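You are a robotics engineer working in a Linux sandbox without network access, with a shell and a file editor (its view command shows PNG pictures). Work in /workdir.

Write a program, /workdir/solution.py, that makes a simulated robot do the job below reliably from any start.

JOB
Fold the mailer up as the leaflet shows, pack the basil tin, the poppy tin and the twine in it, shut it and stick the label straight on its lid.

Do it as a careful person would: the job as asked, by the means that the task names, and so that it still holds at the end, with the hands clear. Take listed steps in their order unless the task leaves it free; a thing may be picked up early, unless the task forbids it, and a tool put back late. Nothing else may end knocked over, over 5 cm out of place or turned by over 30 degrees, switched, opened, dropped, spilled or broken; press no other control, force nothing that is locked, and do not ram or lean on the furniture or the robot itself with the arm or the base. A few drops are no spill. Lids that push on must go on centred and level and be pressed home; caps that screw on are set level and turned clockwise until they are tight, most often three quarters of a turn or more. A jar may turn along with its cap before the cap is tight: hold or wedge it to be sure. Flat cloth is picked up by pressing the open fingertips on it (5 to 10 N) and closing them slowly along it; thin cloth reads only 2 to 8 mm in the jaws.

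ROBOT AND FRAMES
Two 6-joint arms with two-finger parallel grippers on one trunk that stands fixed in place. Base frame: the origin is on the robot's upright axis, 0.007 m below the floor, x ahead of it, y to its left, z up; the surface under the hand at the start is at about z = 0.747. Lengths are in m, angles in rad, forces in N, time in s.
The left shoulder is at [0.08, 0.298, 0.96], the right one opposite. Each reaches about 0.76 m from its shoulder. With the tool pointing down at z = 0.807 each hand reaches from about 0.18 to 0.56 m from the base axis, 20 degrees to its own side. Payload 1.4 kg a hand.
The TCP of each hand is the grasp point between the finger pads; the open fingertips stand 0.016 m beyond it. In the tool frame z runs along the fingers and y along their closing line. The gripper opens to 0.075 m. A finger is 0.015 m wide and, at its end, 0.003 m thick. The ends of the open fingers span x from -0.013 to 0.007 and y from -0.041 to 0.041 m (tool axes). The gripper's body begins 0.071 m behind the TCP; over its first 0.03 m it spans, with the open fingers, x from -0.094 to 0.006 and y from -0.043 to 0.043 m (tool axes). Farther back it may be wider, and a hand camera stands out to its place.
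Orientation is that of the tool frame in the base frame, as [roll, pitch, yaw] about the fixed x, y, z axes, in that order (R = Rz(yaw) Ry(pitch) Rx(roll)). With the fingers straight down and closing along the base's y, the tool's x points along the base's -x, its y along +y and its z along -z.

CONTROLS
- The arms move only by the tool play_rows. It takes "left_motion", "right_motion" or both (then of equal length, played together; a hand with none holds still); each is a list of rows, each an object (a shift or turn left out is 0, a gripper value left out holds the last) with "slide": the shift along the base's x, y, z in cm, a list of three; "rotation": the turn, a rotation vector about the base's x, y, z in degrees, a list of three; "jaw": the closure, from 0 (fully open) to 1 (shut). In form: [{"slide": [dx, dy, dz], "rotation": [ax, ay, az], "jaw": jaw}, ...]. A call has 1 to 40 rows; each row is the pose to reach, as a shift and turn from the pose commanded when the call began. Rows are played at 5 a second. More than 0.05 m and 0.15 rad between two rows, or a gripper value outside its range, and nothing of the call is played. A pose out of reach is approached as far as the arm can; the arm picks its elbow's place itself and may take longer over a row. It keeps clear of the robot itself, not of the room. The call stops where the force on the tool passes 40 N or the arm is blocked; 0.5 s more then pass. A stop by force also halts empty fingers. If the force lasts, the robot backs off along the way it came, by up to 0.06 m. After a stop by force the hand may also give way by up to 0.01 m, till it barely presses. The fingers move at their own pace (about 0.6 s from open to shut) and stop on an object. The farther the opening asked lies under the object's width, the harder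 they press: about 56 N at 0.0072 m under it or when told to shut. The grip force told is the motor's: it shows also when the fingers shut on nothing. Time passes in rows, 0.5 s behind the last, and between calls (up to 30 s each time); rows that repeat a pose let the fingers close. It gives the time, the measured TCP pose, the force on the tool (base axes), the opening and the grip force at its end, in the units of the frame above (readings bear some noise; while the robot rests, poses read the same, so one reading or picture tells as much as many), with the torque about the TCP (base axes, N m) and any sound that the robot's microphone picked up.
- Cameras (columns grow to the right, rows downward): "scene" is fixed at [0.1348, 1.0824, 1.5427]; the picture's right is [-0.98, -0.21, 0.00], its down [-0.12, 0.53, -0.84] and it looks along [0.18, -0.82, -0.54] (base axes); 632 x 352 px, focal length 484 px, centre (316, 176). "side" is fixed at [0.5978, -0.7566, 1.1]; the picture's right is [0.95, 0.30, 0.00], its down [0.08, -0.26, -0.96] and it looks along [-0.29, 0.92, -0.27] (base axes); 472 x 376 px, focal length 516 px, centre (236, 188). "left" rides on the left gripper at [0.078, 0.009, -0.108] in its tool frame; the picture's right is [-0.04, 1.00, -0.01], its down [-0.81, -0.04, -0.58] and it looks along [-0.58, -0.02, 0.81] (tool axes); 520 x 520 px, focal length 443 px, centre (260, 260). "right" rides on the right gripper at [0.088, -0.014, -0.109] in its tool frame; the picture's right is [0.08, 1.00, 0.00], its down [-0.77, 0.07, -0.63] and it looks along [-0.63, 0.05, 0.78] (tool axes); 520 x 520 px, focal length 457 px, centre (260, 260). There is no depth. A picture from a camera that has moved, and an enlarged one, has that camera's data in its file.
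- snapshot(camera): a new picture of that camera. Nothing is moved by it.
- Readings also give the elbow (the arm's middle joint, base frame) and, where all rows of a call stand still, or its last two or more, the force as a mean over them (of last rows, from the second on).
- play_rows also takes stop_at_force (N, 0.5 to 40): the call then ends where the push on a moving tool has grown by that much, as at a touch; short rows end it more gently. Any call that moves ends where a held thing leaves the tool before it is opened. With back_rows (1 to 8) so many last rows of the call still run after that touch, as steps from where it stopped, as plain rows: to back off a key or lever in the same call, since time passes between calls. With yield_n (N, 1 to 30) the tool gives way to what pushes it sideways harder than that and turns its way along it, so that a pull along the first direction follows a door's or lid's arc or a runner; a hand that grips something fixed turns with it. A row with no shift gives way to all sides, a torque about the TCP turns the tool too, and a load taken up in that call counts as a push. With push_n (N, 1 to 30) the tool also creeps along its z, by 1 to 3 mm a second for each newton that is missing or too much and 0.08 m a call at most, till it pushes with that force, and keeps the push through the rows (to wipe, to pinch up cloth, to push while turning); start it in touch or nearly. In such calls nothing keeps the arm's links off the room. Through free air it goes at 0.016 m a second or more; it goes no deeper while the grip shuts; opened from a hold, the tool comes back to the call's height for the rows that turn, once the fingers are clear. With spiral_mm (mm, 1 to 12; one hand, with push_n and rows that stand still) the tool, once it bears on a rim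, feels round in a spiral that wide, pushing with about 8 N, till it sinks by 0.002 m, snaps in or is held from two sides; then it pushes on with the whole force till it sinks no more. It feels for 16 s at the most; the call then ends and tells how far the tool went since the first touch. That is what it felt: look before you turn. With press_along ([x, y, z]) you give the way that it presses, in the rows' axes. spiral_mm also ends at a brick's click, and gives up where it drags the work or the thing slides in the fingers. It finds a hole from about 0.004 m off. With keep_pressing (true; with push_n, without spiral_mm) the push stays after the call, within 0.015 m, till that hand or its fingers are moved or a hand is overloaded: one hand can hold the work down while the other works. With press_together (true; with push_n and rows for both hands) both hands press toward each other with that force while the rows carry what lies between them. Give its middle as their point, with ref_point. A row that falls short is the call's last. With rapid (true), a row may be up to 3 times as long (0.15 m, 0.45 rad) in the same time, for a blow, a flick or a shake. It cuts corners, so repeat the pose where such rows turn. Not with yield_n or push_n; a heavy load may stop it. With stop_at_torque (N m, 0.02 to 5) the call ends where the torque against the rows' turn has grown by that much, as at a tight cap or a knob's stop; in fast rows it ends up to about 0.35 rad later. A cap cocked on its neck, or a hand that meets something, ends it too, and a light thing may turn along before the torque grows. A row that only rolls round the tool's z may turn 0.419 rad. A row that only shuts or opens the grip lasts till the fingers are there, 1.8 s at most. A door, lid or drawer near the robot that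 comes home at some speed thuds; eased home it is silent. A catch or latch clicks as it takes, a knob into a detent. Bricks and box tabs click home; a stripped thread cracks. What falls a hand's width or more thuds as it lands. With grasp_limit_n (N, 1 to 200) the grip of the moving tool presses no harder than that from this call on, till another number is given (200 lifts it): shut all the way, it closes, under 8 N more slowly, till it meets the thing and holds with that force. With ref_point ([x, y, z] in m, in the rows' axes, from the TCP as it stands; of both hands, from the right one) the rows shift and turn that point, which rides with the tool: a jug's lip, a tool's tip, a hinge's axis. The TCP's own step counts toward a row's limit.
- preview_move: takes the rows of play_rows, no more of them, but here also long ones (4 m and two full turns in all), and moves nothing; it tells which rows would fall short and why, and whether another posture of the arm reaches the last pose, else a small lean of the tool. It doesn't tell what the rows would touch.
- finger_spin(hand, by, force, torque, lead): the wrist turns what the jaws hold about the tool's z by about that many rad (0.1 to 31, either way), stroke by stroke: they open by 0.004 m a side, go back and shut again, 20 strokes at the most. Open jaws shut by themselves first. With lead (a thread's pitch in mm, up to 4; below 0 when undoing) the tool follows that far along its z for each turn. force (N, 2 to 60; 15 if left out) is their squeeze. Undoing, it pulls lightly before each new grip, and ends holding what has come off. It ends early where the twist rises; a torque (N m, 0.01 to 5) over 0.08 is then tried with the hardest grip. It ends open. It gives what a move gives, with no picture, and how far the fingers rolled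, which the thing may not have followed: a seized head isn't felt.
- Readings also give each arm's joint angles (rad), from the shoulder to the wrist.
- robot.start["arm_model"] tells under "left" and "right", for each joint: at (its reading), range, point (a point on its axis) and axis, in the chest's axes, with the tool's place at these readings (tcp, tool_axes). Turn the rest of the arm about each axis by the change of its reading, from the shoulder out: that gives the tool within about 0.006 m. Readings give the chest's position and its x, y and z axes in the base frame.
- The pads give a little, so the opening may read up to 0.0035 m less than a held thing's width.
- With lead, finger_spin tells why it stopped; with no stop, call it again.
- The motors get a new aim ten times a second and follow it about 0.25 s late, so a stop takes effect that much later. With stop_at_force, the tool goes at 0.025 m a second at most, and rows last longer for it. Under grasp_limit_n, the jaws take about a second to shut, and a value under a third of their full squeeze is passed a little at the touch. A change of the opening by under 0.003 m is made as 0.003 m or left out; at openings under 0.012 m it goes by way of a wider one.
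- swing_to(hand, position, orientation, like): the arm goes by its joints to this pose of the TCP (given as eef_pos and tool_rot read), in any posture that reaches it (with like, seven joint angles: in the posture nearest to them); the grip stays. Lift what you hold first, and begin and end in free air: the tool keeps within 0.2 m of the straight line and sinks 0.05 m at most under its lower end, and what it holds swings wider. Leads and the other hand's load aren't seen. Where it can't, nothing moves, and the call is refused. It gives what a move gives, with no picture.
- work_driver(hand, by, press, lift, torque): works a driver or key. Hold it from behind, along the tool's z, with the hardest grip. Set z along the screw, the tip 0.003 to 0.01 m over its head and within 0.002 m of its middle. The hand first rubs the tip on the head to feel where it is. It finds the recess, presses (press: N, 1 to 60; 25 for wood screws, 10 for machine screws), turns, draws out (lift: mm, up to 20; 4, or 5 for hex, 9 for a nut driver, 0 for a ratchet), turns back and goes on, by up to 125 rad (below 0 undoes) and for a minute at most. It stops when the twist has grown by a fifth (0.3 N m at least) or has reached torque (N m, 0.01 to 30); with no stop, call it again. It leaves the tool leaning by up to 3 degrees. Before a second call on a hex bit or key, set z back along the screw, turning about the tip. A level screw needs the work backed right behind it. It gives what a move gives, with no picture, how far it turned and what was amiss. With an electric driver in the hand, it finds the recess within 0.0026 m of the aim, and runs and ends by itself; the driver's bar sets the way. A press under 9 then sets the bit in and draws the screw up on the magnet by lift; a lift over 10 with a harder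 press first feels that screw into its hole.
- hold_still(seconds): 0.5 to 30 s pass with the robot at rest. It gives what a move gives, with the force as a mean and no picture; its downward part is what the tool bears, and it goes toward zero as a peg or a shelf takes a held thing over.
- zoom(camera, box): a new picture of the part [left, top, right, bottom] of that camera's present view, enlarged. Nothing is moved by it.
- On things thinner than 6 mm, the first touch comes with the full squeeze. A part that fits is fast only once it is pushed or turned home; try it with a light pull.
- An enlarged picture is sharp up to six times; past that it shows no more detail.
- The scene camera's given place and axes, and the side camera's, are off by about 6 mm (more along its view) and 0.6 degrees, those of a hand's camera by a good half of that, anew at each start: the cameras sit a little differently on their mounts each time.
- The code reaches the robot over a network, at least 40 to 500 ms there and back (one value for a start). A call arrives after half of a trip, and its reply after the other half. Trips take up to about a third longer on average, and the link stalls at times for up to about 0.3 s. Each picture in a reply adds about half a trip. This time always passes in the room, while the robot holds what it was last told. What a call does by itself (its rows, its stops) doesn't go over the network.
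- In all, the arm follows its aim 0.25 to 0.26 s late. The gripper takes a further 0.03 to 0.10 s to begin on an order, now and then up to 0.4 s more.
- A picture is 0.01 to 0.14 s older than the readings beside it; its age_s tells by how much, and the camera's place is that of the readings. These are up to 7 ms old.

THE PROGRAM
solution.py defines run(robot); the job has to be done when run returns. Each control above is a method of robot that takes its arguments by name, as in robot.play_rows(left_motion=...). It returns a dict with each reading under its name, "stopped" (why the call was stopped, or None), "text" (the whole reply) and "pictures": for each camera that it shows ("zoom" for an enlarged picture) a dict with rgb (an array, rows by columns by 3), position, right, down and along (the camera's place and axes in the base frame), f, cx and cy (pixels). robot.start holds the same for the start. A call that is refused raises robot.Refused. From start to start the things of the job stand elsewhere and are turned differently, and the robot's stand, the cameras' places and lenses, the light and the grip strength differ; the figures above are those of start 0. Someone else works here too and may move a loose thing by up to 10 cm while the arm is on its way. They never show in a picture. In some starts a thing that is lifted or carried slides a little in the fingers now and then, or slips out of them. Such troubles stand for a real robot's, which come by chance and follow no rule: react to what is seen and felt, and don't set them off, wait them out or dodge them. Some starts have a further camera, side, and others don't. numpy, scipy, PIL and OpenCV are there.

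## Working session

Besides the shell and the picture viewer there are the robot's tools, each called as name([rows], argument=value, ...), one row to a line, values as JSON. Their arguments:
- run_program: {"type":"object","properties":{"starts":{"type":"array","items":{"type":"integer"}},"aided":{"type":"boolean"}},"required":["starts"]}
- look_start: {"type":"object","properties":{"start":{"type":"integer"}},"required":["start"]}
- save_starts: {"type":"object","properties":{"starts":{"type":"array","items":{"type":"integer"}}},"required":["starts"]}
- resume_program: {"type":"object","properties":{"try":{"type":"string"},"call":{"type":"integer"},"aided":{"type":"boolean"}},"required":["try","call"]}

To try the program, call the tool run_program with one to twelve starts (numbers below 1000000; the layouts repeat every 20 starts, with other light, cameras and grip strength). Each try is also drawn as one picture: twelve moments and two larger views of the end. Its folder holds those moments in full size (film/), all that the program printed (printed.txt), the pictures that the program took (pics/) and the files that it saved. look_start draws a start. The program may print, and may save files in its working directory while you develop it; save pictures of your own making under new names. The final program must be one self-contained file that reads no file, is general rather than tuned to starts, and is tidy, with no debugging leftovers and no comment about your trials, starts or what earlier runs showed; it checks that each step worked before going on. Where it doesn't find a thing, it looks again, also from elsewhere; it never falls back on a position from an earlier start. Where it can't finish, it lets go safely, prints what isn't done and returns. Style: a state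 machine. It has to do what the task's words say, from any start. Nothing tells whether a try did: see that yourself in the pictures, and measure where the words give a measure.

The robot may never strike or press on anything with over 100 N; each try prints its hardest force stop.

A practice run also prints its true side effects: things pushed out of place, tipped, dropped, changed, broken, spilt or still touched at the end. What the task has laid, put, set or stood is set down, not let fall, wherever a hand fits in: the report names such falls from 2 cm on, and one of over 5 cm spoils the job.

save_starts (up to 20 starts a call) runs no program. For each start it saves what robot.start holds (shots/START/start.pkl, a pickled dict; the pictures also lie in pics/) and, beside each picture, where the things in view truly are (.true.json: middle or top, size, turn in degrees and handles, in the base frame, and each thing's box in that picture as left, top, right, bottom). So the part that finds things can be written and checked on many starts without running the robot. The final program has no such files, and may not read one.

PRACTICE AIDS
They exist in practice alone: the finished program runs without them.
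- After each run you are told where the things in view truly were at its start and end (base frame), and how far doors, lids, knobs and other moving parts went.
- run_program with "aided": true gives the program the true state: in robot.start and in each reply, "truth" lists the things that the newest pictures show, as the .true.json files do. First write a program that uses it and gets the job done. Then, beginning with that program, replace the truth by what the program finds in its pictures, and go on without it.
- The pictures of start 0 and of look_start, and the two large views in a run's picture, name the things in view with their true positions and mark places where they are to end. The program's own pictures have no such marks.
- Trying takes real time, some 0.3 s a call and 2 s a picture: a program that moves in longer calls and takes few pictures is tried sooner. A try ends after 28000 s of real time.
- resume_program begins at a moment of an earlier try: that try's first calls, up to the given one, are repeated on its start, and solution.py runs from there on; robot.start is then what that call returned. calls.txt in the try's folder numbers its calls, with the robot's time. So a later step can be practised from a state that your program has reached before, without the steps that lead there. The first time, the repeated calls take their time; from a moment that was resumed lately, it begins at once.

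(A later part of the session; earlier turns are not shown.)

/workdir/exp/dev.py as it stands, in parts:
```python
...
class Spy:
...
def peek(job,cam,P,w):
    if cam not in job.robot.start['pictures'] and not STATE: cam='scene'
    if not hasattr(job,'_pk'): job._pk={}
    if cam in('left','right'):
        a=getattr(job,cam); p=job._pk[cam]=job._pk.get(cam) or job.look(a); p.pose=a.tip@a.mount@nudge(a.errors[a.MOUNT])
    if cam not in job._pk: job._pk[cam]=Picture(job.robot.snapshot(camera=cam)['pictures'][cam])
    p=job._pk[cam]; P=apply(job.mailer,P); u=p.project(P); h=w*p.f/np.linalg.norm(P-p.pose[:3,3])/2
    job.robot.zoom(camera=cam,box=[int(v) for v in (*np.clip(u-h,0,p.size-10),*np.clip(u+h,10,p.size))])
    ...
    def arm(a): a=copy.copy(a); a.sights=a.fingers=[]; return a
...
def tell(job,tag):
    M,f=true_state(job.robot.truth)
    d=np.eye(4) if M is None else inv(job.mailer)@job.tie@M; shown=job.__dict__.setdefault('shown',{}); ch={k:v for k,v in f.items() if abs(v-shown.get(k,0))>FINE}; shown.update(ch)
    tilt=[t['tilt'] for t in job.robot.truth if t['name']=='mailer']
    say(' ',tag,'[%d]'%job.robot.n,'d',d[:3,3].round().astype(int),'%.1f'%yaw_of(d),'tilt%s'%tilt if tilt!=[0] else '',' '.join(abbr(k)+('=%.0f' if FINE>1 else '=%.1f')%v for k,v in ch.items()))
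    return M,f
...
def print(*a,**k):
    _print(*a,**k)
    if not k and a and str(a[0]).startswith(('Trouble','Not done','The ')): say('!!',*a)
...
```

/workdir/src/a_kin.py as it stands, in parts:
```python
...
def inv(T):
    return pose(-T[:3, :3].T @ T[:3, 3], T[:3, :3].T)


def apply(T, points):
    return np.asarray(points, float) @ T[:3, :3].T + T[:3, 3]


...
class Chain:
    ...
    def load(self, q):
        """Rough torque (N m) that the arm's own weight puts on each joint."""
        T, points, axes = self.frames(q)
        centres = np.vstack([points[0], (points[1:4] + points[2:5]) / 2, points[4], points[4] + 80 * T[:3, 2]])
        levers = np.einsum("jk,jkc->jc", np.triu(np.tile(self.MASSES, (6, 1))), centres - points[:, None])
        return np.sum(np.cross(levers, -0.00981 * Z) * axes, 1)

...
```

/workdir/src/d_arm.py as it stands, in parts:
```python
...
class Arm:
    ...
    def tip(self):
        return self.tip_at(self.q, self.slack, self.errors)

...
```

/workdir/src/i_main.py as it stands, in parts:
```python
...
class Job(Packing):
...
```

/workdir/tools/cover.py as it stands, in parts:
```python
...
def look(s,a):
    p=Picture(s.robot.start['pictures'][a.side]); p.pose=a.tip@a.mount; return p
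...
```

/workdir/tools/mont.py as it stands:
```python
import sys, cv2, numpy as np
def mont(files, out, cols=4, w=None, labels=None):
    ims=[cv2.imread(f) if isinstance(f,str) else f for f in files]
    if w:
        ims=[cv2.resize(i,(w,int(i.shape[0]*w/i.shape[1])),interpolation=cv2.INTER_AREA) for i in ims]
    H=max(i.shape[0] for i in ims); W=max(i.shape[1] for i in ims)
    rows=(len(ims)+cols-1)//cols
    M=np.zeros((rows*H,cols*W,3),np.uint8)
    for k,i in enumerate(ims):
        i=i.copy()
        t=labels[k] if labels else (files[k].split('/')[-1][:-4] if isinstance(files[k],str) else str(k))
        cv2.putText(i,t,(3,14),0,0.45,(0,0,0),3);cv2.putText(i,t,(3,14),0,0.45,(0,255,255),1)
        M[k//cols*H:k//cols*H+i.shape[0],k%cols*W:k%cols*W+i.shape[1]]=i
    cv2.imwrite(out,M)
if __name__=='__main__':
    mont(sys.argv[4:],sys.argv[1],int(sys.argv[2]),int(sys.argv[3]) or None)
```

run_program(starts=[207,210,206,205,211,203], aided=true)

```text
start 207: the program ran to its end; ended at 1782 s after 752 calls; force stops 0; side effects: none; picture: runs/085_start207/film.png
truly, at the start (base frame, m): mailer middle [0.33, -0.185, 0.741], turned -111.0 degrees; basil tin middle [0.343, 0.053, 0.749], turned 91.0 degrees; mailer inside top [0.334, -0.186, 0.743], turned -111.0 degrees; poppy tin middle [0.516, 0.036, 0.749], turned 156.0 degrees; twine middle [0.598, 0.068, 0.75], turned -89.0 degrees; label middle [0.463, -0.467, 0.815], turned -70.0 degrees; mailer right back ear middle [0.362, -0.329, 0.741], turned to 0.0 degrees (shut 90.0, open 0.0); mailer right outer wall middle [0.284, -0.307, 0.741], turned to -0.0 degrees (shut 90.0, open 0.0); mailer right wall top middle [0.274, -0.336, 0.741], turned to 0.0 degrees (shut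 90.0, open 0.0); mailer back wall middle [0.407, -0.213, 0.741], turned to -0.0 degrees (shut 90.0, open 0.0); mailer right lid wing middle [0.443, -0.347, 0.741], turned to 0.0 degrees (shut 90.0, open 0.0); mailer right inner wall middle [0.263, -0.365, 0.741], turned to 0.0 degrees (shut 90.0, open 0.0); mailer right front ear middle [0.212, -0.272, 0.741], turned to -0.0 degrees (shut 90.0, open 0.0); mailer lid middle [0.482, -0.241, 0.741], turned to -0.0 degrees (shut 90.0, open 0.0); mailer front wall middle [0.254, -0.156, 0.741], turned to -0.0 degrees (shut 90.0, open 0.0); label feeder middle [0.501, -0.453, 0.777], turned -70.0 degrees
truly, at the end (base frame, m): mailer middle [0.384, -0.026, 0.741], turned -89.0 degrees; basil tin middle [0.386, -0.078, 0.752], turned 119.0 degrees; mailer inside top [0.388, -0.026, 0.743], turned -89.0 degrees; poppy tin middle [0.396, 0.025, 0.752], turned 156.0 degrees; twine middle [0.376, -0.024, 0.753], turned -89.0 degrees; label middle [0.384, -0.042, 0.796], turned -89.0 degrees; label feeder middle [0.501, -0.453, 0.777], turned -70.0 degrees; mailer right wall top middle [0.385, -0.126, 0.797], turned to 80.6 degrees (shut 90.0, open 0.0); mailer right front ear middle [0.355, -0.126, 0.768], turned to 89.5 degrees (shut 90.0, open 0.0); mailer right outer wall middle [0.385, -0.129, 0.769], turned to 89.6 degrees (shut 90.0, open 0.0); mailer right inner wall middle [0.385, -0.122, 0.771], turned to 98.6 degrees (shut 90.0, open 0.0); mailer right lid wing middle [0.386, -0.116, 0.774], turned to 95.1 degrees (shut 90.0, open 0.0); mailer right back ear middle [0.415, -0.125, 0.767], turned to 89.5 degrees (shut 90.0, open 0.0)
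truly, parts that move: mailer right back ear turns from 90 (shut) to 0 (open) degrees: 0 at the start, -2.6 to 151.3 on the way, 89.5 at the end; mailer right outer wall turns from 90 (shut) to 0 (open) degrees: -0 at the start, -0 to 90.5 on the way, 89.6 at the end; mailer right wall top turns from 90 (shut) to 0 (open) degrees: 0 at the start, -0.3 to 99.5 on the way, 80.6 at the end; mailer back wall turns from 90 (shut) to 0 (open) degrees: -0 at the start, -0 to 91.4 on the way, 91 at the end; mailer right lid wing turns from 90 (shut) to 0 (open) degrees: 0 at the start, 0 to 172 on the way, 95.1 at the end; mailer right inner wall turns from 90 (shut) to 0 (open) degrees: 0 at the start, 0 to 110.4 on the way, 98.6 at the end; mailer right front ear turns from 90 (shut) to 0 (open) degrees: -0 at the start, -77.3 to 145.9 on the way, 89.5 at the end; mailer lid turns from 90 (shut) to 0 (open) degrees: -0 at the start, -2.5 to 91.5 on the way, 91.5 at the end
The label lies 7 mm and 0 degrees from its place.
label at [ -0.1 -16.4  54.6] 0.3
FIND CLEAR3 SQUARE LIFT2 FRONT BACK RIGHT_EARS LEFT_EARS LEFT_SIDE RIGHT_SIDE BASIL POPPY TWINE WING FLAP SHUT HOME LABEL RUB

start 210: the program ran to its end; ended at 1554 s after 785 calls; force stops 0; side effects: none; picture: runs/085_start210/film.png
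truly, at the start (base frame, m): mailer middle [0.388, 0.016, 0.733], turned -75.0 degrees; basil tin middle [0.21, 0.276, 0.741], turned -141.0 degrees; mailer inside top [0.392, 0.017, 0.735], turned -75.0 degrees; poppy tin middle [0.58, 0.314, 0.741], turned -111.0 degrees; twine middle [0.401, 0.288, 0.742], turned 75.0 degrees; label middle [0.481, -0.292, 0.807], turned -66.0 degrees; mailer right front ear middle [0.343, -0.125, 0.733], turned to -0.0 degrees (shut 90.0, open 0.0); mailer front wall middle [0.31, -0.006, 0.733], turned to -0.0 degrees (shut 90.0, open 0.0); mailer left inner wall middle [0.337, 0.201, 0.733], turned to 0.0 degrees (shut 90.0, open 0.0); mailer right outer wall middle [0.423, -0.111, 0.733], turned to -0.0 degrees (shut 90.0, open 0.0); mailer left wall top middle [0.345, 0.172, 0.733], turned to 0.0 degrees (shut 90.0, open 0.0); mailer right wall top middle [0.431, -0.141, 0.733], turned to 0.0 degrees (shut 90.0, open 0.0); mailer left outer wall middle [0.353, 0.142, 0.733], turned to -0.0 degrees (shut 90.0, open 0.0); mailer right inner wall middle [0.439, -0.17, 0.733], turned to 0.0 degrees (shut 90.0, open 0.0); mailer left front ear middle [0.278, 0.114, 0.733], turned to -0.0 degrees (shut 90.0, open 0.0); mailer left back ear middle [0.433, 0.156, 0.733], turned to 0.0 degrees (shut 90.0, open 0.0)
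truly, at the end (base frame, m): mailer middle [0.391, 0.0, 0.733], turned -86.0 degrees; basil tin middle [0.411, -0.049, 0.744], turned -140.0 degrees; mailer inside top [0.395, 0.0, 0.735], turned -86.0 degrees; poppy tin middle [0.398, 0.047, 0.744], turned -75.0 degrees; twine middle [0.375, -0.003, 0.745], turned 79.0 degrees; label middle [0.394, -0.02, 0.788], turned -86.0 degrees; mailer left wall top middle [0.383, 0.099, 0.789], turned to 80.5 degrees (shut 90.0, open 0.0); mailer left front ear middle [0.352, 0.097, 0.76], turned to 89.5 degrees (shut 90.0, open 0.0); mailer left outer wall middle [0.383, 0.103, 0.761], turned to 89.6 degrees (shut 90.0, open 0.0); mailer left inner wall middle [0.383, 0.096, 0.762], turned to 98.7 degrees (shut 90.0, open 0.0); mailer left lid wing middle [0.384, 0.087, 0.766], turned to 103.2 degrees (shut 90.0, open 0.0); mailer left back ear middle [0.413, 0.102, 0.759], turned to 89.5 degrees (shut 90.0, open 0.0)
truly, parts that move: mailer right front ear turns from 90 (shut) to 0 (open) degrees: -0 at the start, -74.7 to 144.9 on the way, 89.5 at the end; mailer front wall turns from 90 (shut) to 0 (open) degrees: -0 at the start, -0 to 160 on the way, 89.4 at the end; mailer left inner wall turns from 90 (shut) to 0 (open) degrees: 0 at the start, 0 to 106.6 on the way, 98.7 at the end; mailer right outer wall turns from 90 (shut) to 0 (open) degrees: -0 at the start, -0 to 90.5 on the way, 89.6 at the end; mailer left wall top turns from 90 (shut) to 0 (open) degrees: 0 at the start, -0.1 to 89.8 on the way, 80.5 at the end; mailer right wall top turns from 90 (shut) to 0 (open) degrees: 0 at the start, -0.3 to 99.3 on the way, 80.2 at the end; mailer left outer wall turns from 90 (shut) to 0 (open) degrees: -0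 at the start, -0.1 to 92.5 on the way, 89.6 at the end; mailer right inner wall turns from 90 (shut) to 0 (open) degrees: 0 at the start, 0 to 109.5 on the way, 99 at the end
The label lies 1 mm and 1 degrees from its place.
label at [  1.6 -19.9  54.7] -0.5
FIND CLEAR3 SQUARE LIFT2 FRONT BACK RIGHT_EARS LEFT_EARS LEFT_SIDE RIGHT_SIDE BASIL POPPY TWINE WING FLAP SHUT HOME LABEL RUB

start 206: the program ran to its end; ended at 1547 s after 760 calls; force stops 0; side effects: none; picture: runs/085_start206/film.png
truly, at the start (base frame, m): mailer middle [0.388, 0.162, 0.747], turned -86.0 degrees; basil tin middle [0.44, 0.577, 0.754], turned -178.0 degrees; mailer inside top [0.392, 0.162, 0.748], turned -86.0 degrees; poppy tin middle [0.52, 0.435, 0.754], turned 171.0 degrees; twine middle [0.451, 0.35, 0.755], turned -159.0 degrees; label middle [0.636, -0.093, 0.82], turned -84.0 degrees; mailer right front ear middle [0.316, 0.033, 0.747], turned to -0.0 degrees (shut 90.0, open 0.0); mailer right outer wall middle [0.397, 0.031, 0.747], turned to -0.0 degrees (shut 90.0, open 0.0); mailer right wall top middle [0.399, 0.0, 0.747], turned to 0.0 degrees (shut 90.0, open 0.0); mailer right inner wall middle [0.401, -0.03, 0.747], turned to 0.0 degrees (shut 90.0, open 0.0); mailer front wall middle [0.307, 0.157, 0.747], turned to -0.0 degrees (shut 90.0, open 0.0); mailer left front ear middle [0.3, 0.28, 0.747], turned to -0.0 degrees (shut 90.0, open 0.0); mailer left inner wall middle [0.376, 0.354, 0.747], turned to 0.0 degrees (shut 90.0, open 0.0); mailer left wall top middle [0.378, 0.323, 0.747], turned to 0.0 degrees (shut 90.0, open 0.0); mailer left outer wall middle [0.38, 0.293, 0.747], turned to -0.0 degrees (shut 90.0, open 0.0);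 mailer right back ear middle [0.476, 0.044, 0.747], turned to 0.0 degrees (shut 90.0, open 0.0)
truly, at the end (base frame, m): mailer middle [0.38, 0.001, 0.747], turned -88.0 degrees; basil tin middle [0.395, -0.048, 0.757], turned -175.0 degrees; mailer inside top [0.384, 0.001, 0.748], turned -88.0 degrees; poppy tin middle [0.39, 0.05, 0.757], turned -155.0 degrees; twine middle [0.363, -0.001, 0.758], turned -139.0 degrees; label middle [0.381, -0.019, 0.801], turned -88.0 degrees; mailer left wall top middle [0.376, 0.101, 0.802], turned to 90.6 degrees (shut 90.0, open 0.0); mailer left front ear middle [0.345, 0.1, 0.773], turned to 89.5 degrees (shut 90.0, open 0.0); mailer left outer wall middle [0.376, 0.104, 0.774], turned to 89.5 degrees (shut 90.0, open 0.0); mailer left lid wing middle [0.377, 0.088, 0.78], turned to 103.3 degrees (shut 90.0, open 0.0); mailer left inner wall middle [0.376, 0.097, 0.775], turned to 88.6 degrees (shut 90.0, open 0.0); mailer left back ear middle [0.406, 0.102, 0.772], turned to 89.5 degrees (shut 90.0, open 0.0); mailer front wall middle [0.326, -0.001, 0.774], turned to 89.4 degrees (shut 90.0, open 0.0); mailer lid middle [0.381, 0.001, 0.799], turned to 91.5 degrees (shut 90.0, open 0.0); mailer tuck flap middle [0.329, -0.001, 0.773], turned to 88.0 degrees (shut 90.0, open 0.0); mailer back wall middle [0.434, 0.003, 0.774], turned to 91.0 degrees (shut 90.0, open 0.0)
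truly, parts that move: mailer right front ear turns from 90 (shut) to 0 (open) degrees: -0 at the start, -75.6 to 143.2 on the way, 89.5 at the end; mailer right outer wall turns from 90 (shut) to 0 (open) degrees: -0 at the start, -0 to 90.5 on the way, 89.6 at the end; mailer right wall top turns from 90 (shut) to 0 (open) degrees: 0 at the start, -0.3 to 99.5 on the way, 81.5 at the end; mailer right inner wall turns from 90 (shut) to 0 (open) degrees: 0 at the start, 0 to 99.2 on the way, 97.7 at the end; mailer front wall turns from 90 (shut) to 0 (open) degrees: -0 at the start, -0 to 160.3 on the way, 89.4 at the end; mailer left front ear turns from 90 (shut) to 0 (open) degrees: -0 at the start, -75.6 to 149.2 on the way, 89.5 at the end; mailer left inner wall turns from 90 (shut) to 0 (open) degrees: 0 at the start, 0 to 110.8 on the way, 88.6 at the end; mailer left wall top turns from 90 (shut) to 0 (open) degrees: 0 at the start, -0.1 to 97.8 on the way, 90.6 at the end
The label lies 3 mm and 1 degrees from its place.
label at [ -0.1 -19.8  54.3] -0.4
FIND CLEAR SQUARE LIFT2 FRONT BACK RIGHT_EARS LEFT_EARS LEFT_SIDE2 RIGHT_SIDE BASIL POPPY TWINE WING FLAP SHUT HOME LABEL RUB

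start 205: the program ran to its end; ended at 1620 s after 804 calls; force stops 0; side effects: none; picture: runs/085_start205/film.png
truly, at the start (base frame, m): mailer middle [0.347, -0.016, 0.74], turned -98.0 degrees; basil tin middle [0.513, 0.257, 0.747], turned -92.0 degrees; mailer inside top [0.351, -0.017, 0.741], turned -98.0 degrees; poppy tin middle [0.556, 0.124, 0.747], turned -176.0 degrees; twine middle [0.555, 0.344, 0.748], turned -14.0 degrees; label middle [0.518, -0.299, 0.813], turned -118.0 degrees; mailer left inner wall middle [0.374, 0.174, 0.74], turned to 0.0 degrees (shut 90.0, open 0.0); mailer left wall top middle [0.369, 0.144, 0.74], turned to 0.0 degrees (shut 90.0, open 0.0); mailer right outer wall middle [0.329, -0.146, 0.74], turned to -0.0 degrees (shut 90.0, open 0.0); mailer left outer wall middle [0.365, 0.113, 0.74], turned to -0.0 degrees (shut 90.0, open 0.0); mailer right front ear middle [0.251, -0.128, 0.74], turned to -0.0 degrees (shut 90.0, open 0.0); mailer right wall top middle [0.325, -0.177, 0.74], turned to 0.0 degrees (shut 90.0, open 0.0); mailer left front ear middle [0.285, 0.117, 0.74], turned to -0.0 degrees (shut 90.0, open 0.0); mailer front wall middle [0.267, -0.005, 0.74], turned to -0.0 degrees (shut 90.0, open 0.0); mailer right back ear middle [0.409, -0.15, 0.74], turned to 0.0 degrees (shut 90.0, open 0.0); mailer left back ear middle [0.443, 0.095, 0.74], turned to 0.0 degrees (shut 90.0, open 0.0)
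truly, at the end (base frame, m): mailer middle [0.386, -0.014, 0.74], turned -86.0 degrees; basil tin middle [0.419, -0.073, 0.75], turned -103.0 degrees; mailer inside top [0.39, -0.013, 0.741], turned -86.0 degrees; poppy tin middle [0.412, 0.038, 0.75], turned 170.0 degrees; twine middle [0.384, -0.013, 0.751], turned -10.0 degrees; label middle [0.518, -0.299, 0.813], turned -118.0 degrees; mailer left wall top middle [0.379, 0.086, 0.795], turned to 81.6 degrees (shut 90.0, open 0.0); mailer left lid wing middle [0.377, 0.073, 0.81], turned to 103.2 degrees (shut 90.0, open 0.0); mailer left front ear middle [0.349, 0.084, 0.766], turned to 89.5 degrees (shut 90.0, open 0.0); mailer left outer wall middle [0.378, 0.09, 0.767], turned to 89.6 degrees (shut 90.0, open 0.0); mailer left inner wall middle [0.379, 0.082, 0.769], turned to 97.6 degrees (shut 90.0, open 0.0); mailer left back ear middle [0.408, 0.088, 0.765], turned to 89.5 degrees (shut 90.0, open 0.0)
truly, parts that move: mailer left inner wall turns from 90 (shut) to 0 (open) degrees: 0 at the start, 0 to 106.6 on the way, 97.6 at the end; mailer left wall top turns from 90 (shut) to 0 (open) degrees: 0 at the start, 0 to 95.7 on the way, 81.6 at the end; mailer right outer wall turns from 90 (shut) to 0 (open) degrees: -0 at the start, -0 to 90.4 on the way, 89.5 at the end; mailer left outer wall turns from 90 (shut) to 0 (open) degrees: -0 at the start, -0.1 to 92.2 on the way, 89.6 at the end; mailer right front ear turns from 90 (shut) to 0 (open) degrees: -0 at the start, -77.2 to 148.8 on the way, 89.5 at the end; mailer right wall top turns from 90 (shut) to 0 (open) degrees: 0 at the start, -0.3 to 99 on the way, 83.8 at the end; mailer left front ear turns from 90 (shut) to 0 (open) degrees: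 -0 at the start, -77.2 to 146.6 on the way, 89.5 at the end; mailer front wall turns from 90 (shut) to 0 (open) degrees: -0 at the start, -0 to 160.8 on the way, 90.8 at the end
Trouble in shutting the lid: the lid does not go down
Not done: shutting the lid; pressing the lid home; sticking the label on; pressing the label down
label at [ 111.1 -294.    73.3] -32.2
FIND CLEAR2 SQUARE LIFT2 FRONT BACK RIGHT_EARS LEFT_EARS LEFT_SIDE RIGHT_SIDE BASIL POPPY TWINE WING FLAP SHUT6

start 211: the program ran to its end; ended at 1475 s after 764 calls; force stops 0; side effects: none; picture: runs/085_start211/film.png
truly, at the start (base frame, m): mailer middle [0.361, -0.058, 0.743], turned -74.0 degrees; basil tin middle [0.692, 0.145, 0.751], turned -6.0 degrees; mailer inside top [0.365, -0.057, 0.744], turned -74.0 degrees; poppy tin middle [0.63, 0.215, 0.751], turned 133.0 degrees; twine middle [0.678, 0.315, 0.751], turned 63.0 degrees; label middle [0.569, -0.436, 0.816], turned -69.0 degrees; mailer front wall middle [0.283, -0.081, 0.743], turned to -0.0 degrees (shut 90.0, open 0.0); mailer right front ear middle [0.319, -0.2, 0.743], turned to -0.0 degrees (shut 90.0, open 0.0); mailer right outer wall middle [0.398, -0.184, 0.743], turned to -0.0 degrees (shut 90.0, open 0.0); mailer right wall top middle [0.406, -0.214, 0.743], turned to 0.0 degrees (shut 90.0, open 0.0); mailer right inner wall middle [0.415, -0.243, 0.743], turned to 0.0 degrees (shut 90.0, open 0.0); mailer back wall middle [0.439, -0.035, 0.743], turned to -0.0 degrees (shut 90.0, open 0.0); mailer right back ear middle [0.472, -0.154, 0.743], turned to 0.0 degrees (shut 90.0, open 0.0); mailer left front ear middle [0.249, 0.037, 0.743], turned to -0.0 degrees (shut 90.0, open 0.0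); mailer left outer wall middle [0.324, 0.067, 0.743], turned to -0.0 degrees (shut 90.0, open 0.0); mailer left wall top middle [0.315, 0.097, 0.743], turned to 0.0 degrees (shut 90.0, open 0.0)
truly, at the end (base frame, m): mailer middle [0.37, -0.019, 0.743], turned -89.0 degrees; basil tin middle [0.39, -0.068, 0.754], turned -3.0 degrees; mailer inside top [0.374, -0.019, 0.744], turned -89.0 degrees; poppy tin middle [0.383, 0.027, 0.754], turned 136.0 degrees; twine middle [0.356, -0.02, 0.754], turned 63.0 degrees; label middle [0.372, -0.039, 0.797], turned -89.0 degrees; mailer right wall top middle [0.373, -0.119, 0.799], turned to 80.1 degrees (shut 90.0, open 0.0); mailer right front ear middle [0.342, -0.12, 0.769], turned to 89.5 degrees (shut 90.0, open 0.0); mailer right outer wall middle [0.373, -0.123, 0.771], turned to 89.6 degrees (shut 90.0, open 0.0); mailer right inner wall middle [0.373, -0.115, 0.772], turned to 99.0 degrees (shut 90.0, open 0.0); mailer right lid wing middle [0.373, -0.11, 0.776], turned to 92.2 degrees (shut 90.0, open 0.0); mailer right back ear middle [0.403, -0.118, 0.769], turned to 89.5 degrees (shut 90.0, open 0.0); mailer left wall top middle [0.368, 0.081, 0.799], turned to 79.9 degrees (shut 90.0, open 0.0); mailer left front ear middle [0.337, 0.08, 0.769], turned to 89.5 degrees (shut 90.0, open 0.0); label feeder middle [0.607, -0.422, 0.779], turned -69.0 degrees; mailer left outer wall middle [0.368, 0.084, 0.771], turned to 89.6 degrees (shut 90.0, open 0.0)
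truly, parts that move: mailer front wall turns from 90 (shut) to 0 (open) degrees: -0 at the start, -0 to 161.1 on the way, 89.4 at the end; mailer right front ear turns from 90 (shut) to 0 (open) degrees: -0 at the start, -78.3 to 146.4 on the way, 89.5 at the end; mailer right outer wall turns from 90 (shut) to 0 (open) degrees: -0 at the start, -0.1 to 90.5 on the way, 89.6 at the end; mailer right wall top turns from 90 (shut) to 0 (open) degrees: 0 at the start, -0.3 to 99.4 on the way, 80.1 at the end; mailer right inner wall turns from 90 (shut) to 0 (open) degrees: 0 at the start, 0 to 101.7 on the way, 99 at the end; mailer back wall turns from 90 (shut) to 0 (open) degrees: -0 at the start, -0 to 91.4 on the way, 91 at the end; mailer right back ear turns from 90 (shut) to 0 (open) degrees: 0 at the start, -3 to 152.5 on the way, 89.5 at the end; mailer left front ear turns from 90 (shut) to 0 (open) degrees: -0 at the start, -78.3 to 146.4 on the way, 89.5 at the end
Trouble in folding the lid's right wing in: the fingers missed the right wing
The label lies 1 mm and 0 degrees from its place.
label at [  1.1 -20.   53.9] -0.5
FIND CLEAR2 SQUARE LIFT2 FRONT BACK RIGHT_EARS LEFT_EARS LEFT_SIDE RIGHT_SIDE BASIL POPPY TWINE WING2 FLAP SHUT HOME LABEL RUB

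start 203: the program ran to its end; ended at 1473 s after 734 calls; force stops 0; side effects: none; picture: runs/085_start203/film.png
truly, at the start (base frame, m): mailer middle [0.465, -0.16, 0.736], turned -87.0 degrees; basil tin middle [0.578, 0.253, 0.744], turned -86.0 degrees; mailer inside top [0.469, -0.16, 0.737], turned -87.0 degrees; poppy tin middle [0.679, 0.151, 0.744], turned 71.0 degrees; twine middle [0.607, 0.117, 0.745], turned -59.0 degrees; label middle [0.678, -0.401, 0.809], turned -87.0 degrees; mailer front wall middle [0.384, -0.165, 0.736], turned to -0.0 degrees (shut 90.0, open 0.0); mailer right front ear middle [0.393, -0.288, 0.736], turned to -0.0 degrees (shut 90.0, open 0.0); mailer left front ear middle [0.378, -0.042, 0.736], turned to -0.0 degrees (shut 90.0, open 0.0); mailer right outer wall middle [0.473, -0.291, 0.736], turned to -0.0 degrees (shut 90.0, open 0.0); mailer left outer wall middle [0.458, -0.03, 0.736], turned to -0.0 degrees (shut 90.0, open 0.0); mailer right wall top middle [0.475, -0.322, 0.736], turned to 0.0 degrees (shut 90.0, open 0.0); mailer back wall middle [0.547, -0.155, 0.736], turned to -0.0 degrees (shut 90.0, open 0.0); mailer left wall top middle [0.456, 0.001, 0.736], turned to 0.0 degrees (shut 90.0, open 0.0); mailer right inner wall middle [0.477, -0.352, 0.736], turned to 0.0 degrees (shut 90.0, open 0.0); mailer right back ear middle [0.553, -0.279, 0.736], turned to 0.0 degrees (shut 90.0, open 0.0)
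truly, at the end (base frame, m): mailer middle [0.384, -0.02, 0.736], turned -89.0 degrees; mailer inside top [0.388, -0.02, 0.737], turned -89.0 degrees; poppy tin middle [0.386, 0.033, 0.747], turned 59.0 degrees; twine middle [0.371, -0.02, 0.748], turned -62.0 degrees; label middle [0.384, -0.04, 0.79], turned -90.0 degrees; mailer right wall top middle [0.386, -0.12, 0.791], turned to 81.3 degrees (shut 90.0, open 0.0); mailer right front ear middle [0.355, -0.121, 0.762], turned to 89.5 degrees (shut 90.0, open 0.0); mailer right outer wall middle [0.386, -0.124, 0.764], turned to 89.6 degrees (shut 90.0, open 0.0); mailer right inner wall middle [0.386, -0.117, 0.765], turned to 97.9 degrees (shut 90.0, open 0.0); mailer right lid wing middle [0.386, -0.111, 0.768], turned to 93.5 degrees (shut 90.0, open 0.0); mailer right back ear middle [0.416, -0.12, 0.762], turned to 89.5 degrees (shut 90.0, open 0.0)
truly, parts that move: mailer front wall turns from 90 (shut) to 0 (open) degrees: -0 at the start, -0 to 161 on the way, 89.4 at the end; mailer right front ear turns from 90 (shut) to 0 (open) degrees: -0 at the start, -78.1 to 146.2 on the way, 89.5 at the end; mailer left front ear turns from 90 (shut) to 0 (open) degrees: -0 at the start, -78.1 to 149.9 on the way, 89.5 at the end; mailer right outer wall turns from 90 (shut) to 0 (open) degrees: -0 at the start, -0.1 to 90.4 on the way, 89.6 at the end; mailer left outer wall turns from 90 (shut) to 0 (open) degrees: -0 at the start, -0.1 to 91.6 on the way, 89.6 at the end; mailer right wall top turns from 90 (shut) to 0 (open) degrees: 0 at the start, -0.3 to 99.5 on the way, 81.3 at the end; mailer back wall turns from 90 (shut) to 0 (open) degrees: -0 at the start, -0 to 91.4 on the way, 91 at the end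; mailer left wall top turns from 90 (shut) to 0 (open) degrees: 0 at the start, -0.1 to 98 on the way, 81.2 at the end
The label lies 3 mm and 1 degrees from its place.
label at [ -0.4 -19.7  54.1] -1.1
FIND CLEAR3 SQUARE LIFT2 FRONT BACK RIGHT_EARS LEFT_EARS LEFT_SIDE RIGHT_SIDE BASIL POPPY TWINE WING FLAP SHUT HOME LABEL RUB
```

```bash
cd /workdir; ./show 085_start205 WING LABEL 170; ./show 085_start207 RIGHT_EARS LEFT_SIDE; ./show 085_start211 WING FLAP
```

```text
WING #0 call 568 t 1159
 unsettled [571] [ 6. -4. 4.] [ 2. -2. 5.]
 fit [576] 0.91 moved -4 -2 0.1 | 
 right wing 45 [580] d [-6 3 0] -1.9 RW=33 LW=14 RT=83 RBE=90 RO=90 RI=96 LT=81 RFE=90 B=90 F=89
 right wing 90 [582] d [-8 4 0] -2.0 RW=96 L=-2
 right wing 45:3.0/2 90:3.4/-2 135:3.0/0
 wing gap 6.1
 fit [593] 0.91 moved 3 0 -0.3 RW=95 | 
FLAP #0 call 593 t 1203
 fit [601] 0.94 moved 1 -1 0.1 | 
 left wing 45:3.0/-5 90:2.0/1 135:2.3/1
 wing gap 6.1
 flap 18:4.9/4 32:5.4/10 48:6.7/0 65:6.7/-11 85:4.4/-2 105:3.9/-1
 fit [627] 0.88 moved 2 -3 -0.8 Fl=60 LW=107 | Fl=60/54
SHUT #0 call 627 t 1274
 lid 78 [1. 5. 8.] [642] d [7 3 0] 1.7 Fl=56 L=84 LBE=90 LW=103 LI=98 LO=90 RW=93
 fit [651] 0.96 moved 7 2 2.3 L=51 Fl=50 | 
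SHUT #1 call 651 t 1321
 lid 78 [-8. 1. -0.] [664] d [-14 0 0] 8.8 L=86 Fl=51 LFE=90
 fit [673] 0.96 moved -23 1 10.1 | 
SHUT #2 call 673 t 1365
 right travel spare 2 ends 80 -2
 left travel spare 2 ends 134 -2
 dragged [array([-9., -5., -5.]), array([ 9., 2., -1.])]
 fit [683] 0.87 moved -2 0 1.4 L=45 | 
!! Trouble in shutting the lid: the lid does not go down
 fit [702] 0.93 moved 4 3 3.3 | 
SHUT #3 call 702 t 1431
 lid 78 [-9. 3. 2.] [715] d [-15 1 0] 3.8 
 fit [724] 0.95 moved -28 4 6.1 L=53 | 
 fit [729] 0.97 moved 0 -0 0.0 | 
SHUT #4 call 729 t 1480
 right travel spare 2 ends 79 -2
 left travel spare 1 ends 90 -2
 dragged [array([-18., 0., -5.]), array([-12., 8., -3.])]
 fit [739] 0.98 moved -6 3 0.3 L=44 | 
 lid 78 [-4. 1. 1.] [752] d [-15 -1 0] 8.7 
 fit [761] 0.95 moved -27 1 9.8 L=53 | 
 fit [766] 0.97 moved -0 -0 -0.1 | 
SHUT #5 call 766 t 1544
 right travel spare 2 ends 74 -2
 left travel spare 1 ends 88 -2
 dragged [array([-16., -2., -3.]), array([-19., 8., -4.])]
 fit [776] 0.97 moved -2 2 1.7 | 
 lid 78 [1. 7. 8.] [789] d [7 3 0] 2.1 Fl=55
 fit [798] 0.96 moved 7 2 2.7 | 
!! Not done: shutting the lid; pressing the lid home; sticking the label on; pressing the label down
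 end [804] d [-1 0 0] 0.1 
RIGHT_EARS #0 call 319 t 740
 dragged [array([-12., 3., -3.]), array([-7., 5., -5.])]
 fit [329] 0.97 moved -1 -1 2.7 | 
 hold [1. 1.9 0.1] [-0.1 -0. -0. ] force [ 3.7 -4.2 11.9]
 right back ear 60:0.6/1 110:0.8/-1 150:0.6/-1 151:0.5/1 70:0.0/1
 right front ear 60 [348] d [-2 0 0] 0.0 RFE=52 F=93 RBE=82 LFE=-41 B=64
 right front ear 110 [350] d [-2 0 0] 0.1 RFE=110
 right front ear 60:0.6/6 110:1.5/-4 150:0.7/-3 151:0.3/-1 70:0.0/1
 fit [360] 0.70 moved 1 -1 0.3 RFE=75 RBE=80 | 
LEFT_EARS #0 call 360 t 833
 hold [-0.8 0.7 0.3] [-0. -0.1 0.2] force [ 1.9 3.4 10.8]
 left back ear 60:0.6/1 110:0.8/-1 150:0.5/0 151:0.5/-0 70:0.0/1
 left front ear 60 [378] d [-3 0 0] -0.1 LFE=61 RFE=79 LBE=85
 left front ear 110 [380] d [-3 0 0] -0.1 LFE=108 F=90
 left front ear 60:0.6/3 110:1.1/-2 150:0.7/-1 151:0.4/1 70:0.0/1
 fit [390] 0.72 moved 0 1 -0.1 LFE=72 LBE=82 | LFE=72/78 F=92/87
LEFT_SIDE #0 call 390 t 904
WING #0 call 564 t 1075
 fit [572] 0.93 moved 2 2 0.2 | 
 right wing 45 [576] d [-11 5 0] -1.7 RW=25 Fl=-2 LW=18 RT=80 RBE=90 RO=90 RI=99 LT=80 RFE=90 B=91
 right wing 90 [578] d [-17 10 0] -1.8 RW=36 L=-2
 right wing 45:3.0/2 90:3.3/8 135:5.0/-15
 wing gap 0.0
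!! Trouble in folding the lid's right wing in: the fingers missed the right wing
 fit [592] 0.75 moved -2 5 -1.5 RW=19 | 
WING #1 call 592 t 1132
 fit [600] 0.87 moved -3 1 -0.6 | 
 right wing 45 [604] d [-2 1 0] -0.4 RW=48 Fl=0
 right wing 90 [606] d [-2 2 0] -0.9 RW=99
 right wing 45:3.0/0 90:3.0/-2 135:2.4/-2
 wing gap 6.3
 fit [617] 0.89 moved 1 3 0.2 RW=97 | 
FLAP #0 call 617 t 1174
```

```bash
cd /workdir; ls runs/085_start205/pics | grep ^000; ls runs/085_start205/*.pkl | tail -8; python3 - <<'EOF'
import json
for c in('scene','side'):
    try: d=json.load(open(f'/workdir/runs/085_start205/pics/000_{c}.json')); print(c,d['position'],d['along'])
    except Exception as e: print(e)
EOF
cat > exp/pinch.py <<'EOF'
_work=Job.work
def work(job,arm,path,*a,**k):
    if job.step_name!='SHUT': return _work(job,arm,path,*a,**k)
    def show(tag):
        job._pk={}; job.resting=False; job.look(arm); peek(job,*VIEW); tell(job,tag+' tip %s goal %s gap %.0f'%(apply(inv(job.mailer),arm.tip[:3,3]).round(),apply(inv(job.mailer),arm.goal[:3,3]).round(),arm.gap))
    if len(path)==5:
        show('astride')
        for w in path: _work(job,arm,[w],*a,**k); show('p')
    else:
        _work(job,arm,path,*a,**k)
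        if not a: show('l')
Job.work=work
EOF
E=pinch ./mk "STATE='/workdir/runs/085_start205/state_627_SHUT.pkl'; TRIES={'SHUT':2}; STOP='HOME'; VIEW=['side',(20,-15,130),190]"
```

```text
000_left.json
000_left.png
000_right.json
000_right.png
000_scene.json
000_scene.png
000_side.json
000_side.png
runs/085_start205/state_593_FLAP.pkl
runs/085_start205/state_627_SHUT.pkl
runs/085_start205/state_651_SHUT.pkl
runs/085_start205/state_673_SHUT.pkl
runs/085_start205/state_702_SHUT.pkl
runs/085_start205/state_729_SHUT.pkl
runs/085_start205/state_766_SHUT.pkl
runs/085_start205/state_78_CLEAR.pkl
scene [0.0858, -0.9556, 1.5948] [0.2837, 0.7367, -0.6138]
side [0.0801, 0.835, 1.0558] [0.4379, -0.8708, -0.2234]
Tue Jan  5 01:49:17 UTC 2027
```

resume_program(try="085_start205", call=627, aided=true)

```text
start 205: the program ran to its end; ended at 1343 s after 67 calls; force stops 0; side effects: none; picture: runs/086_start205/film.png
truly, at the start (base frame, m): mailer middle [0.347, -0.016, 0.74], turned -98.0 degrees; basil tin middle [0.513, 0.257, 0.747], turned -92.0 degrees; mailer inside top [0.351, -0.017, 0.741], turned -98.0 degrees; poppy tin middle [0.556, 0.124, 0.747], turned -176.0 degrees; twine middle [0.555, 0.344, 0.748], turned -14.0 degrees; label middle [0.518, -0.299, 0.813], turned -118.0 degrees; mailer left inner wall middle [0.374, 0.174, 0.74], turned to 0.0 degrees (shut 90.0, open 0.0); mailer left wall top middle [0.369, 0.144, 0.74], turned to 0.0 degrees (shut 90.0, open 0.0); mailer right outer wall middle [0.329, -0.146, 0.74], turned to -0.0 degrees (shut 90.0, open 0.0); mailer left outer wall middle [0.365, 0.113, 0.74], turned to -0.0 degrees (shut 90.0, open 0.0); mailer right front ear middle [0.251, -0.128, 0.74],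 turned to -0.0 degrees (shut 90.0, open 0.0); mailer right wall top middle [0.325, -0.177, 0.74], turned to 0.0 degrees (shut 90.0, open 0.0); mailer left front ear middle [0.285, 0.117, 0.74], turned to -0.0 degrees (shut 90.0, open 0.0); mailer front wall middle [0.267, -0.005, 0.74], turned to -0.0 degrees (shut 90.0, open 0.0); mailer right back ear middle [0.409, -0.15, 0.74], turned to 0.0 degrees (shut 90.0, open 0.0); mailer left back ear middle [0.443, 0.095, 0.74], turned to 0.0 degrees (shut 90.0, open 0.0)
truly, at the end (base frame, m): label middle [0.518, -0.299, 0.813], turned -118.0 degrees; mailer left wall top middle [0.372, 0.074, 0.795], turned to 80.9 degrees (shut 90.0, open 0.0); mailer right wall top middle [0.373, -0.127, 0.795], turned to 83.2 degrees (shut 90.0, open 0.0); mailer left outer wall middle [0.372, 0.077, 0.767], turned to 89.6 degrees (shut 90.0, open 0.0); mailer right lid wing middle [0.373, -0.118, 0.772], turned to 92.8 degrees (shut 90.0, open 0.0); mailer left lid wing middle [0.373, 0.061, 0.773], turned to 103.2 degrees (shut 90.0, open 0.0); mailer right outer wall middle [0.373, -0.13, 0.767], turned to 89.5 degrees (shut 90.0, open 0.0); mailer left inner wall middle [0.372, 0.07, 0.769], turned to 98.3 degrees (shut 90.0, open 0.0); mailer right inner wall middle [0.373, -0.123, 0.769], turned to 96.0 degrees (shut 90.0, open 0.0); mailer lid middle [0.373, -0.027, 0.792], turned to 91.5 degrees (shut 90.0, open 0.0); mailer front wall middle [0.318, -0.027, 0.767], turned to 89.2 degrees (shut 90.0, open 0.0); mailer tuck flap middle [0.321, -0.027, 0.766], turned to 88.0 degrees (shut 90.0, open 0.0); mailer back wall middle [0.426, -0.026, 0.767], turned to 91.0 degrees (shut 90.0, open 0.0); label feeder middle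 [0.554, -0.318, 0.776], turned -118.0 degrees
truly, parts that move: mailer left inner wall turns from 90 (shut) to 0 (open) degrees: 0 at the start, 0 to 106.6 on the way, 98.3 at the end; mailer left wall top turns from 90 (shut) to 0 (open) degrees: 0 at the start, 0 to 95.7 on the way, 80.9 at the end; mailer right outer wall turns from 90 (shut) to 0 (open) degrees: -0 at the start, -0 to 90.4 on the way, 89.5 at the end; mailer left outer wall turns from 90 (shut) to 0 (open) degrees: -0 at the start, -0.1 to 92.2 on the way, 89.6 at the end; mailer right front ear turns from 90 (shut) to 0 (open) degrees: -0 at the start, -77.2 to 148.8 on the way, 89.5 at the end; mailer right wall top turns from 90 (shut) to 0 (open) degrees: 0 at the start, -0.3 to 99 on the way, 83.2 at the end; mailer left front ear turns from 90 (shut) to 0 (open) degrees: -0 at the start, -77.2 to 146.6 on the way, 89.5 at the end; mailer front wall turns from 90 (shut) to 0 (open) degrees: -0 at the start, -0 to 160.8 on the way, 89.2 at the end
SHUT HOME
```

```bash
cd /workdir; ./show 086_start205 SHUT HOME; cd runs/086_start205/pics; F=$(ls | grep png | grep -v ^000| head -16); python3 /workdir/tools/mont.py /workdir/v/b.png 8 190 $(echo "$F" | grep right) $(echo "$F" | grep zoom); python3 /workdir/tools/mont.py /workdir/v/b.png 4 330 $(echo "$F" | grep right | sed -n '1p;2p;3p;6p') $(echo "$F" | grep zoom| sed -n '1p;2p;3p;6p')
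```

```text
SHUT #0 call 627 t 0
 astride tip [ 48. 15. 180.] goal [ 47. 15. 181.] gap 44 [638] d [-2 -1 0] 0.5 Fl=54 LBE=90 L=1 LI=98 LO=90 LFE=90 LW=103
 p tip [ 40. 13. 173.] goal [ 39. 15. 171.] gap 36 [643] d [-2 -1 0] 0.5 Fl=58 L=4 RW=93
 p tip [ 37. 13. 159.] goal [ 37. 15. 155.] gap 39 [648] d [-2 -1 0] 0.3 Fl=86
 p tip [ 37. 13. 151.] goal [ 37. 15. 148.] gap 39 [653] d [-2 -1 0] 0.4 Fl=100 L=7
 p tip [ 30. 12. 149.] goal [ 34. 15. 142.] gap 39 [658] d [-2 -1 0] 0.4 Fl=102 L=10
 p tip [ 24. 13. 146.] goal [ 30. 15. 138.] gap 39 [663] d [-2 -1 0] 0.4 Fl=105 L=14
 l tip [ -6. 11. 123.] goal [ 7. 15. 126.] gap 39 [668] d [-2 -1 0] 0.5 Fl=112 L=32
 l tip [-22. 10. 100.] goal [-14. 15. 106.] gap 37 [673] d [ 0 -1 0] 0.5 Fl=116 L=50
 l tip [-32. 10. 74.] goal [-25. 15. 83.] gap 37 [678] d [ 0 -1 0] 0.7 L=68
 l tip [-33. 10. 68.] goal [-30. 15. 73.] gap 37 [683] d [ 0 -1 0] 0.6 L=73
 fit [694] 0.81 moved -3 -4 0.1 L=102 Fl=76 | B=95/91
HOME #0 call 694 t 1342
```

View /workdir/v/b.png

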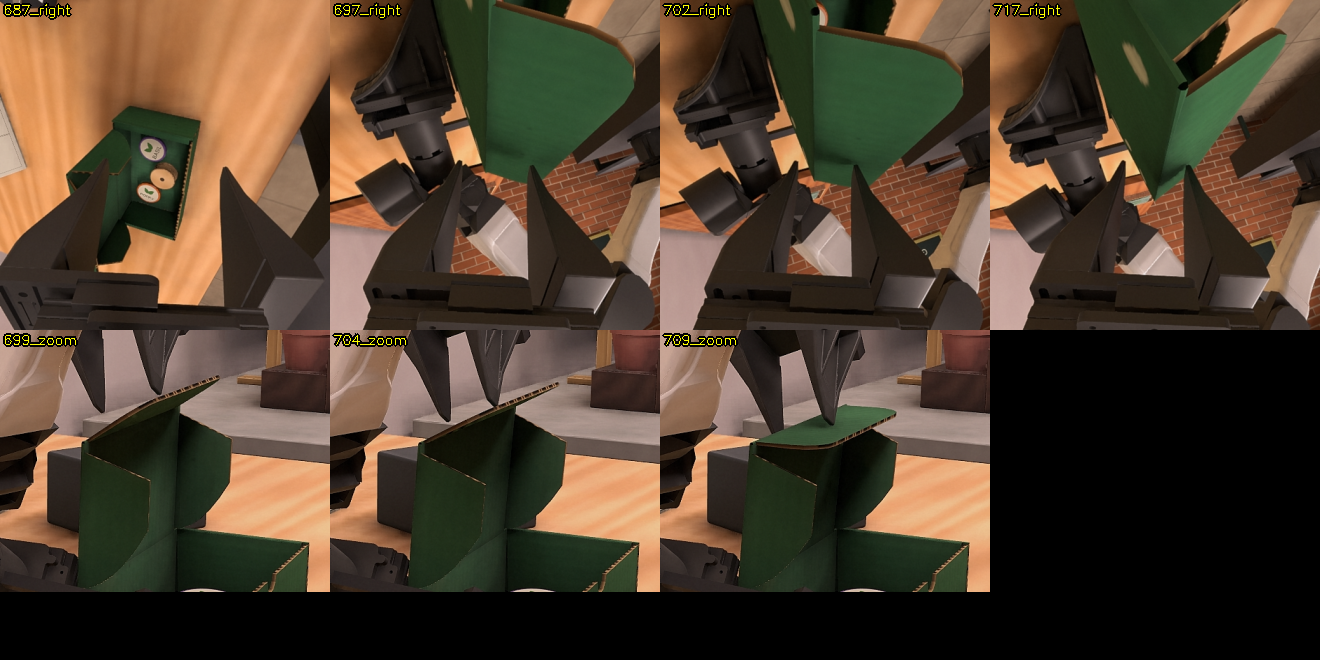

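```bash
cd /workdir; sed -i "s/for w in path: _work(job,arm,\[w\],\*a,\*\*k); show('p')/_work(job,arm,path,*a,**k); show('p')/; /show('astride')/d" exp/pinch.py; E=pinch ./mk "STATE='/workdir/runs/085_start205/state_627_SHUT.pkl'; TRIES={'SHUT':2}; STOP='HOME'; VIEW=['side',(10,-15,110),220]"
```

```text
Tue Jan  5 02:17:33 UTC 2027
```

resume_program(try="085_start205", call=627, aided=true)

```text
start 205: the program ran to its end; ended at 1333 s after 46 calls; force stops 0; side effects: none; picture: runs/087_start205/film.png
truly, at the start (base frame, m): mailer middle [0.347, -0.016, 0.74], turned -98.0 degrees; basil tin middle [0.513, 0.257, 0.747], turned -92.0 degrees; mailer inside top [0.351, -0.017, 0.741], turned -98.0 degrees; poppy tin middle [0.556, 0.124, 0.747], turned -176.0 degrees; twine middle [0.555, 0.344, 0.748], turned -14.0 degrees; label middle [0.518, -0.299, 0.813], turned -118.0 degrees; mailer left inner wall middle [0.374, 0.174, 0.74], turned to 0.0 degrees (shut 90.0, open 0.0); mailer left wall top middle [0.369, 0.144, 0.74], turned to 0.0 degrees (shut 90.0, open 0.0); mailer right outer wall middle [0.329, -0.146, 0.74], turned to -0.0 degrees (shut 90.0, open 0.0); mailer left outer wall middle [0.365, 0.113, 0.74], turned to -0.0 degrees (shut 90.0, open 0.0); mailer right front ear middle [0.251, -0.128, 0.74], turned to -0.0 degrees (shut 90.0, open 0.0); mailer right wall top middle [0.325, -0.177, 0.74], turned to 0.0 degrees (shut 90.0, open 0.0); mailer left front ear middle [0.285, 0.117, 0.74], turned to -0.0 degrees (shut 90.0, open 0.0); mailer front wall middle [0.267, -0.005, 0.74], turned to -0.0 degrees (shut 90.0, open 0.0); mailer right back ear middle [0.409, -0.15, 0.74], turned to 0.0 degrees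 (shut 90.0, open 0.0); mailer left back ear middle [0.443, 0.095, 0.74], turned to 0.0 degrees (shut 90.0, open 0.0)
truly, at the end (base frame, m): basil tin middle [0.382, -0.074, 0.75], turned -107.0 degrees; label middle [0.518, -0.299, 0.813], turned -118.0 degrees; mailer left wall top middle [0.373, 0.074, 0.795], turned to 80.8 degrees (shut 90.0, open 0.0); mailer right wall top middle [0.373, -0.126, 0.795], turned to 83.1 degrees (shut 90.0, open 0.0); mailer left outer wall middle [0.373, 0.077, 0.767], turned to 89.6 degrees (shut 90.0, open 0.0); mailer left lid wing middle [0.374, 0.061, 0.773], turned to 103.3 degrees (shut 90.0, open 0.0); mailer right lid wing middle [0.373, -0.117, 0.772], turned to 92.8 degrees (shut 90.0, open 0.0); mailer left inner wall middle [0.373, 0.07, 0.769], turned to 98.3 degrees (shut 90.0, open 0.0); mailer right outer wall middle [0.373, -0.13, 0.767], turned to 89.5 degrees (shut 90.0, open 0.0); mailer right inner wall middle [0.373, -0.123, 0.769], turned to 96.1 degrees (shut 90.0, open 0.0); mailer lid middle [0.373, -0.026, 0.792], turned to 91.5 degrees (shut 90.0, open 0.0); mailer front wall middle [0.318, -0.026, 0.767], turned to 89.3 degrees (shut 90.0, open 0.0); mailer tuck flap middle [0.322, -0.026, 0.766], turned to 88.0 degrees (shut 90.0, open 0.0); mailer back wall middle [0.426, -0.026, 0.767], turned to 91.0 degrees (shut 90.0, open 0.0); label feeder middle [0.554, -0.318, 0.776], turned -118.0 degrees
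truly, parts that move: mailer left inner wall turns from 90 (shut) to 0 (open) degrees: 0 at the start, 0 to 98.3 on the way, 98.3 at the end; mailer left wall top turns from 90 (shut) to 0 (open) degrees: 0 at the start, 0 to 80.8 on the way, 80.8 at the end; mailer right outer wall turns from 90 (shut) to 0 (open) degrees: -0 at the start, -0 to 89.5 on the way, 89.5 at the end; mailer left outer wall turns from 90 (shut) to 0 (open) degrees: -0 at the start, -0 to 89.6 on the way, 89.6 at the end; mailer right front ear turns from 90 (shut) to 0 (open) degrees: -0 at the start, -0 to 89.5 on the way, 89.5 at the end; mailer right wall top turns from 90 (shut) to 0 (open) degrees: 0 at the start, 0 to 83.1 on the way, 83.1 at the end; mailer left front ear turns from 90 (shut) to 0 (open) degrees: -0 at the start, -0 to 89.5 on the way, 89.5 at the end; mailer front wall turns from 90 (shut) to 0 (open) degrees: -0 at the start, -0 to 89.5 on the way, 89.3 at the end
SHUT HOME
```

```bash
cd /workdir; ./show 087_start205 SHUT HOME; cd runs/087_start205/pics; F=$(ls | grep zoom.png| head -4); cd ../../085_start205/pics; G=$(ls | grep zoom.png | tail -6 | head -4); cd ../..; python3 /workdir/tools/mont.py /workdir/v/b.png 4 360 $(for f in $F; do echo 087_start205/pics/$f; done) $(for f in $G; do echo 085_start205/pics/$f; done)
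```

```text
SHUT #0 call 627 t 0
 p tip [ 24. 12. 145.] goal [ 30. 15. 138.] gap 39 [639] d [-3 -1 0] 0.6 Fl=106 L=13 LI=98 LO=90 LW=103 LFE=90 RW=93
 l tip [ -4. 11. 123.] goal [ 7. 15. 126.] gap 39 [644] d [-3 -1 0] 0.6 Fl=115 L=29
 l tip [-26. 11. 100.] goal [-14. 15. 106.] gap 38 [649] d [-2 -1 0] 0.8 Fl=112 L=51
 l tip [-35. 11. 73.] goal [-25. 15. 83.] gap 38 [654] d [-2 -1 0] 0.9 L=70
 l tip [-33. 10. 66.] goal [-30. 15. 73.] gap 38 [659] d [-2 -1 0] 0.9 Fl=116 L=75
 fit [673] 0.79 moved -4 -4 -0.1 L=102 Fl=76 | L=102/92
HOME #0 call 673 t 1332
```

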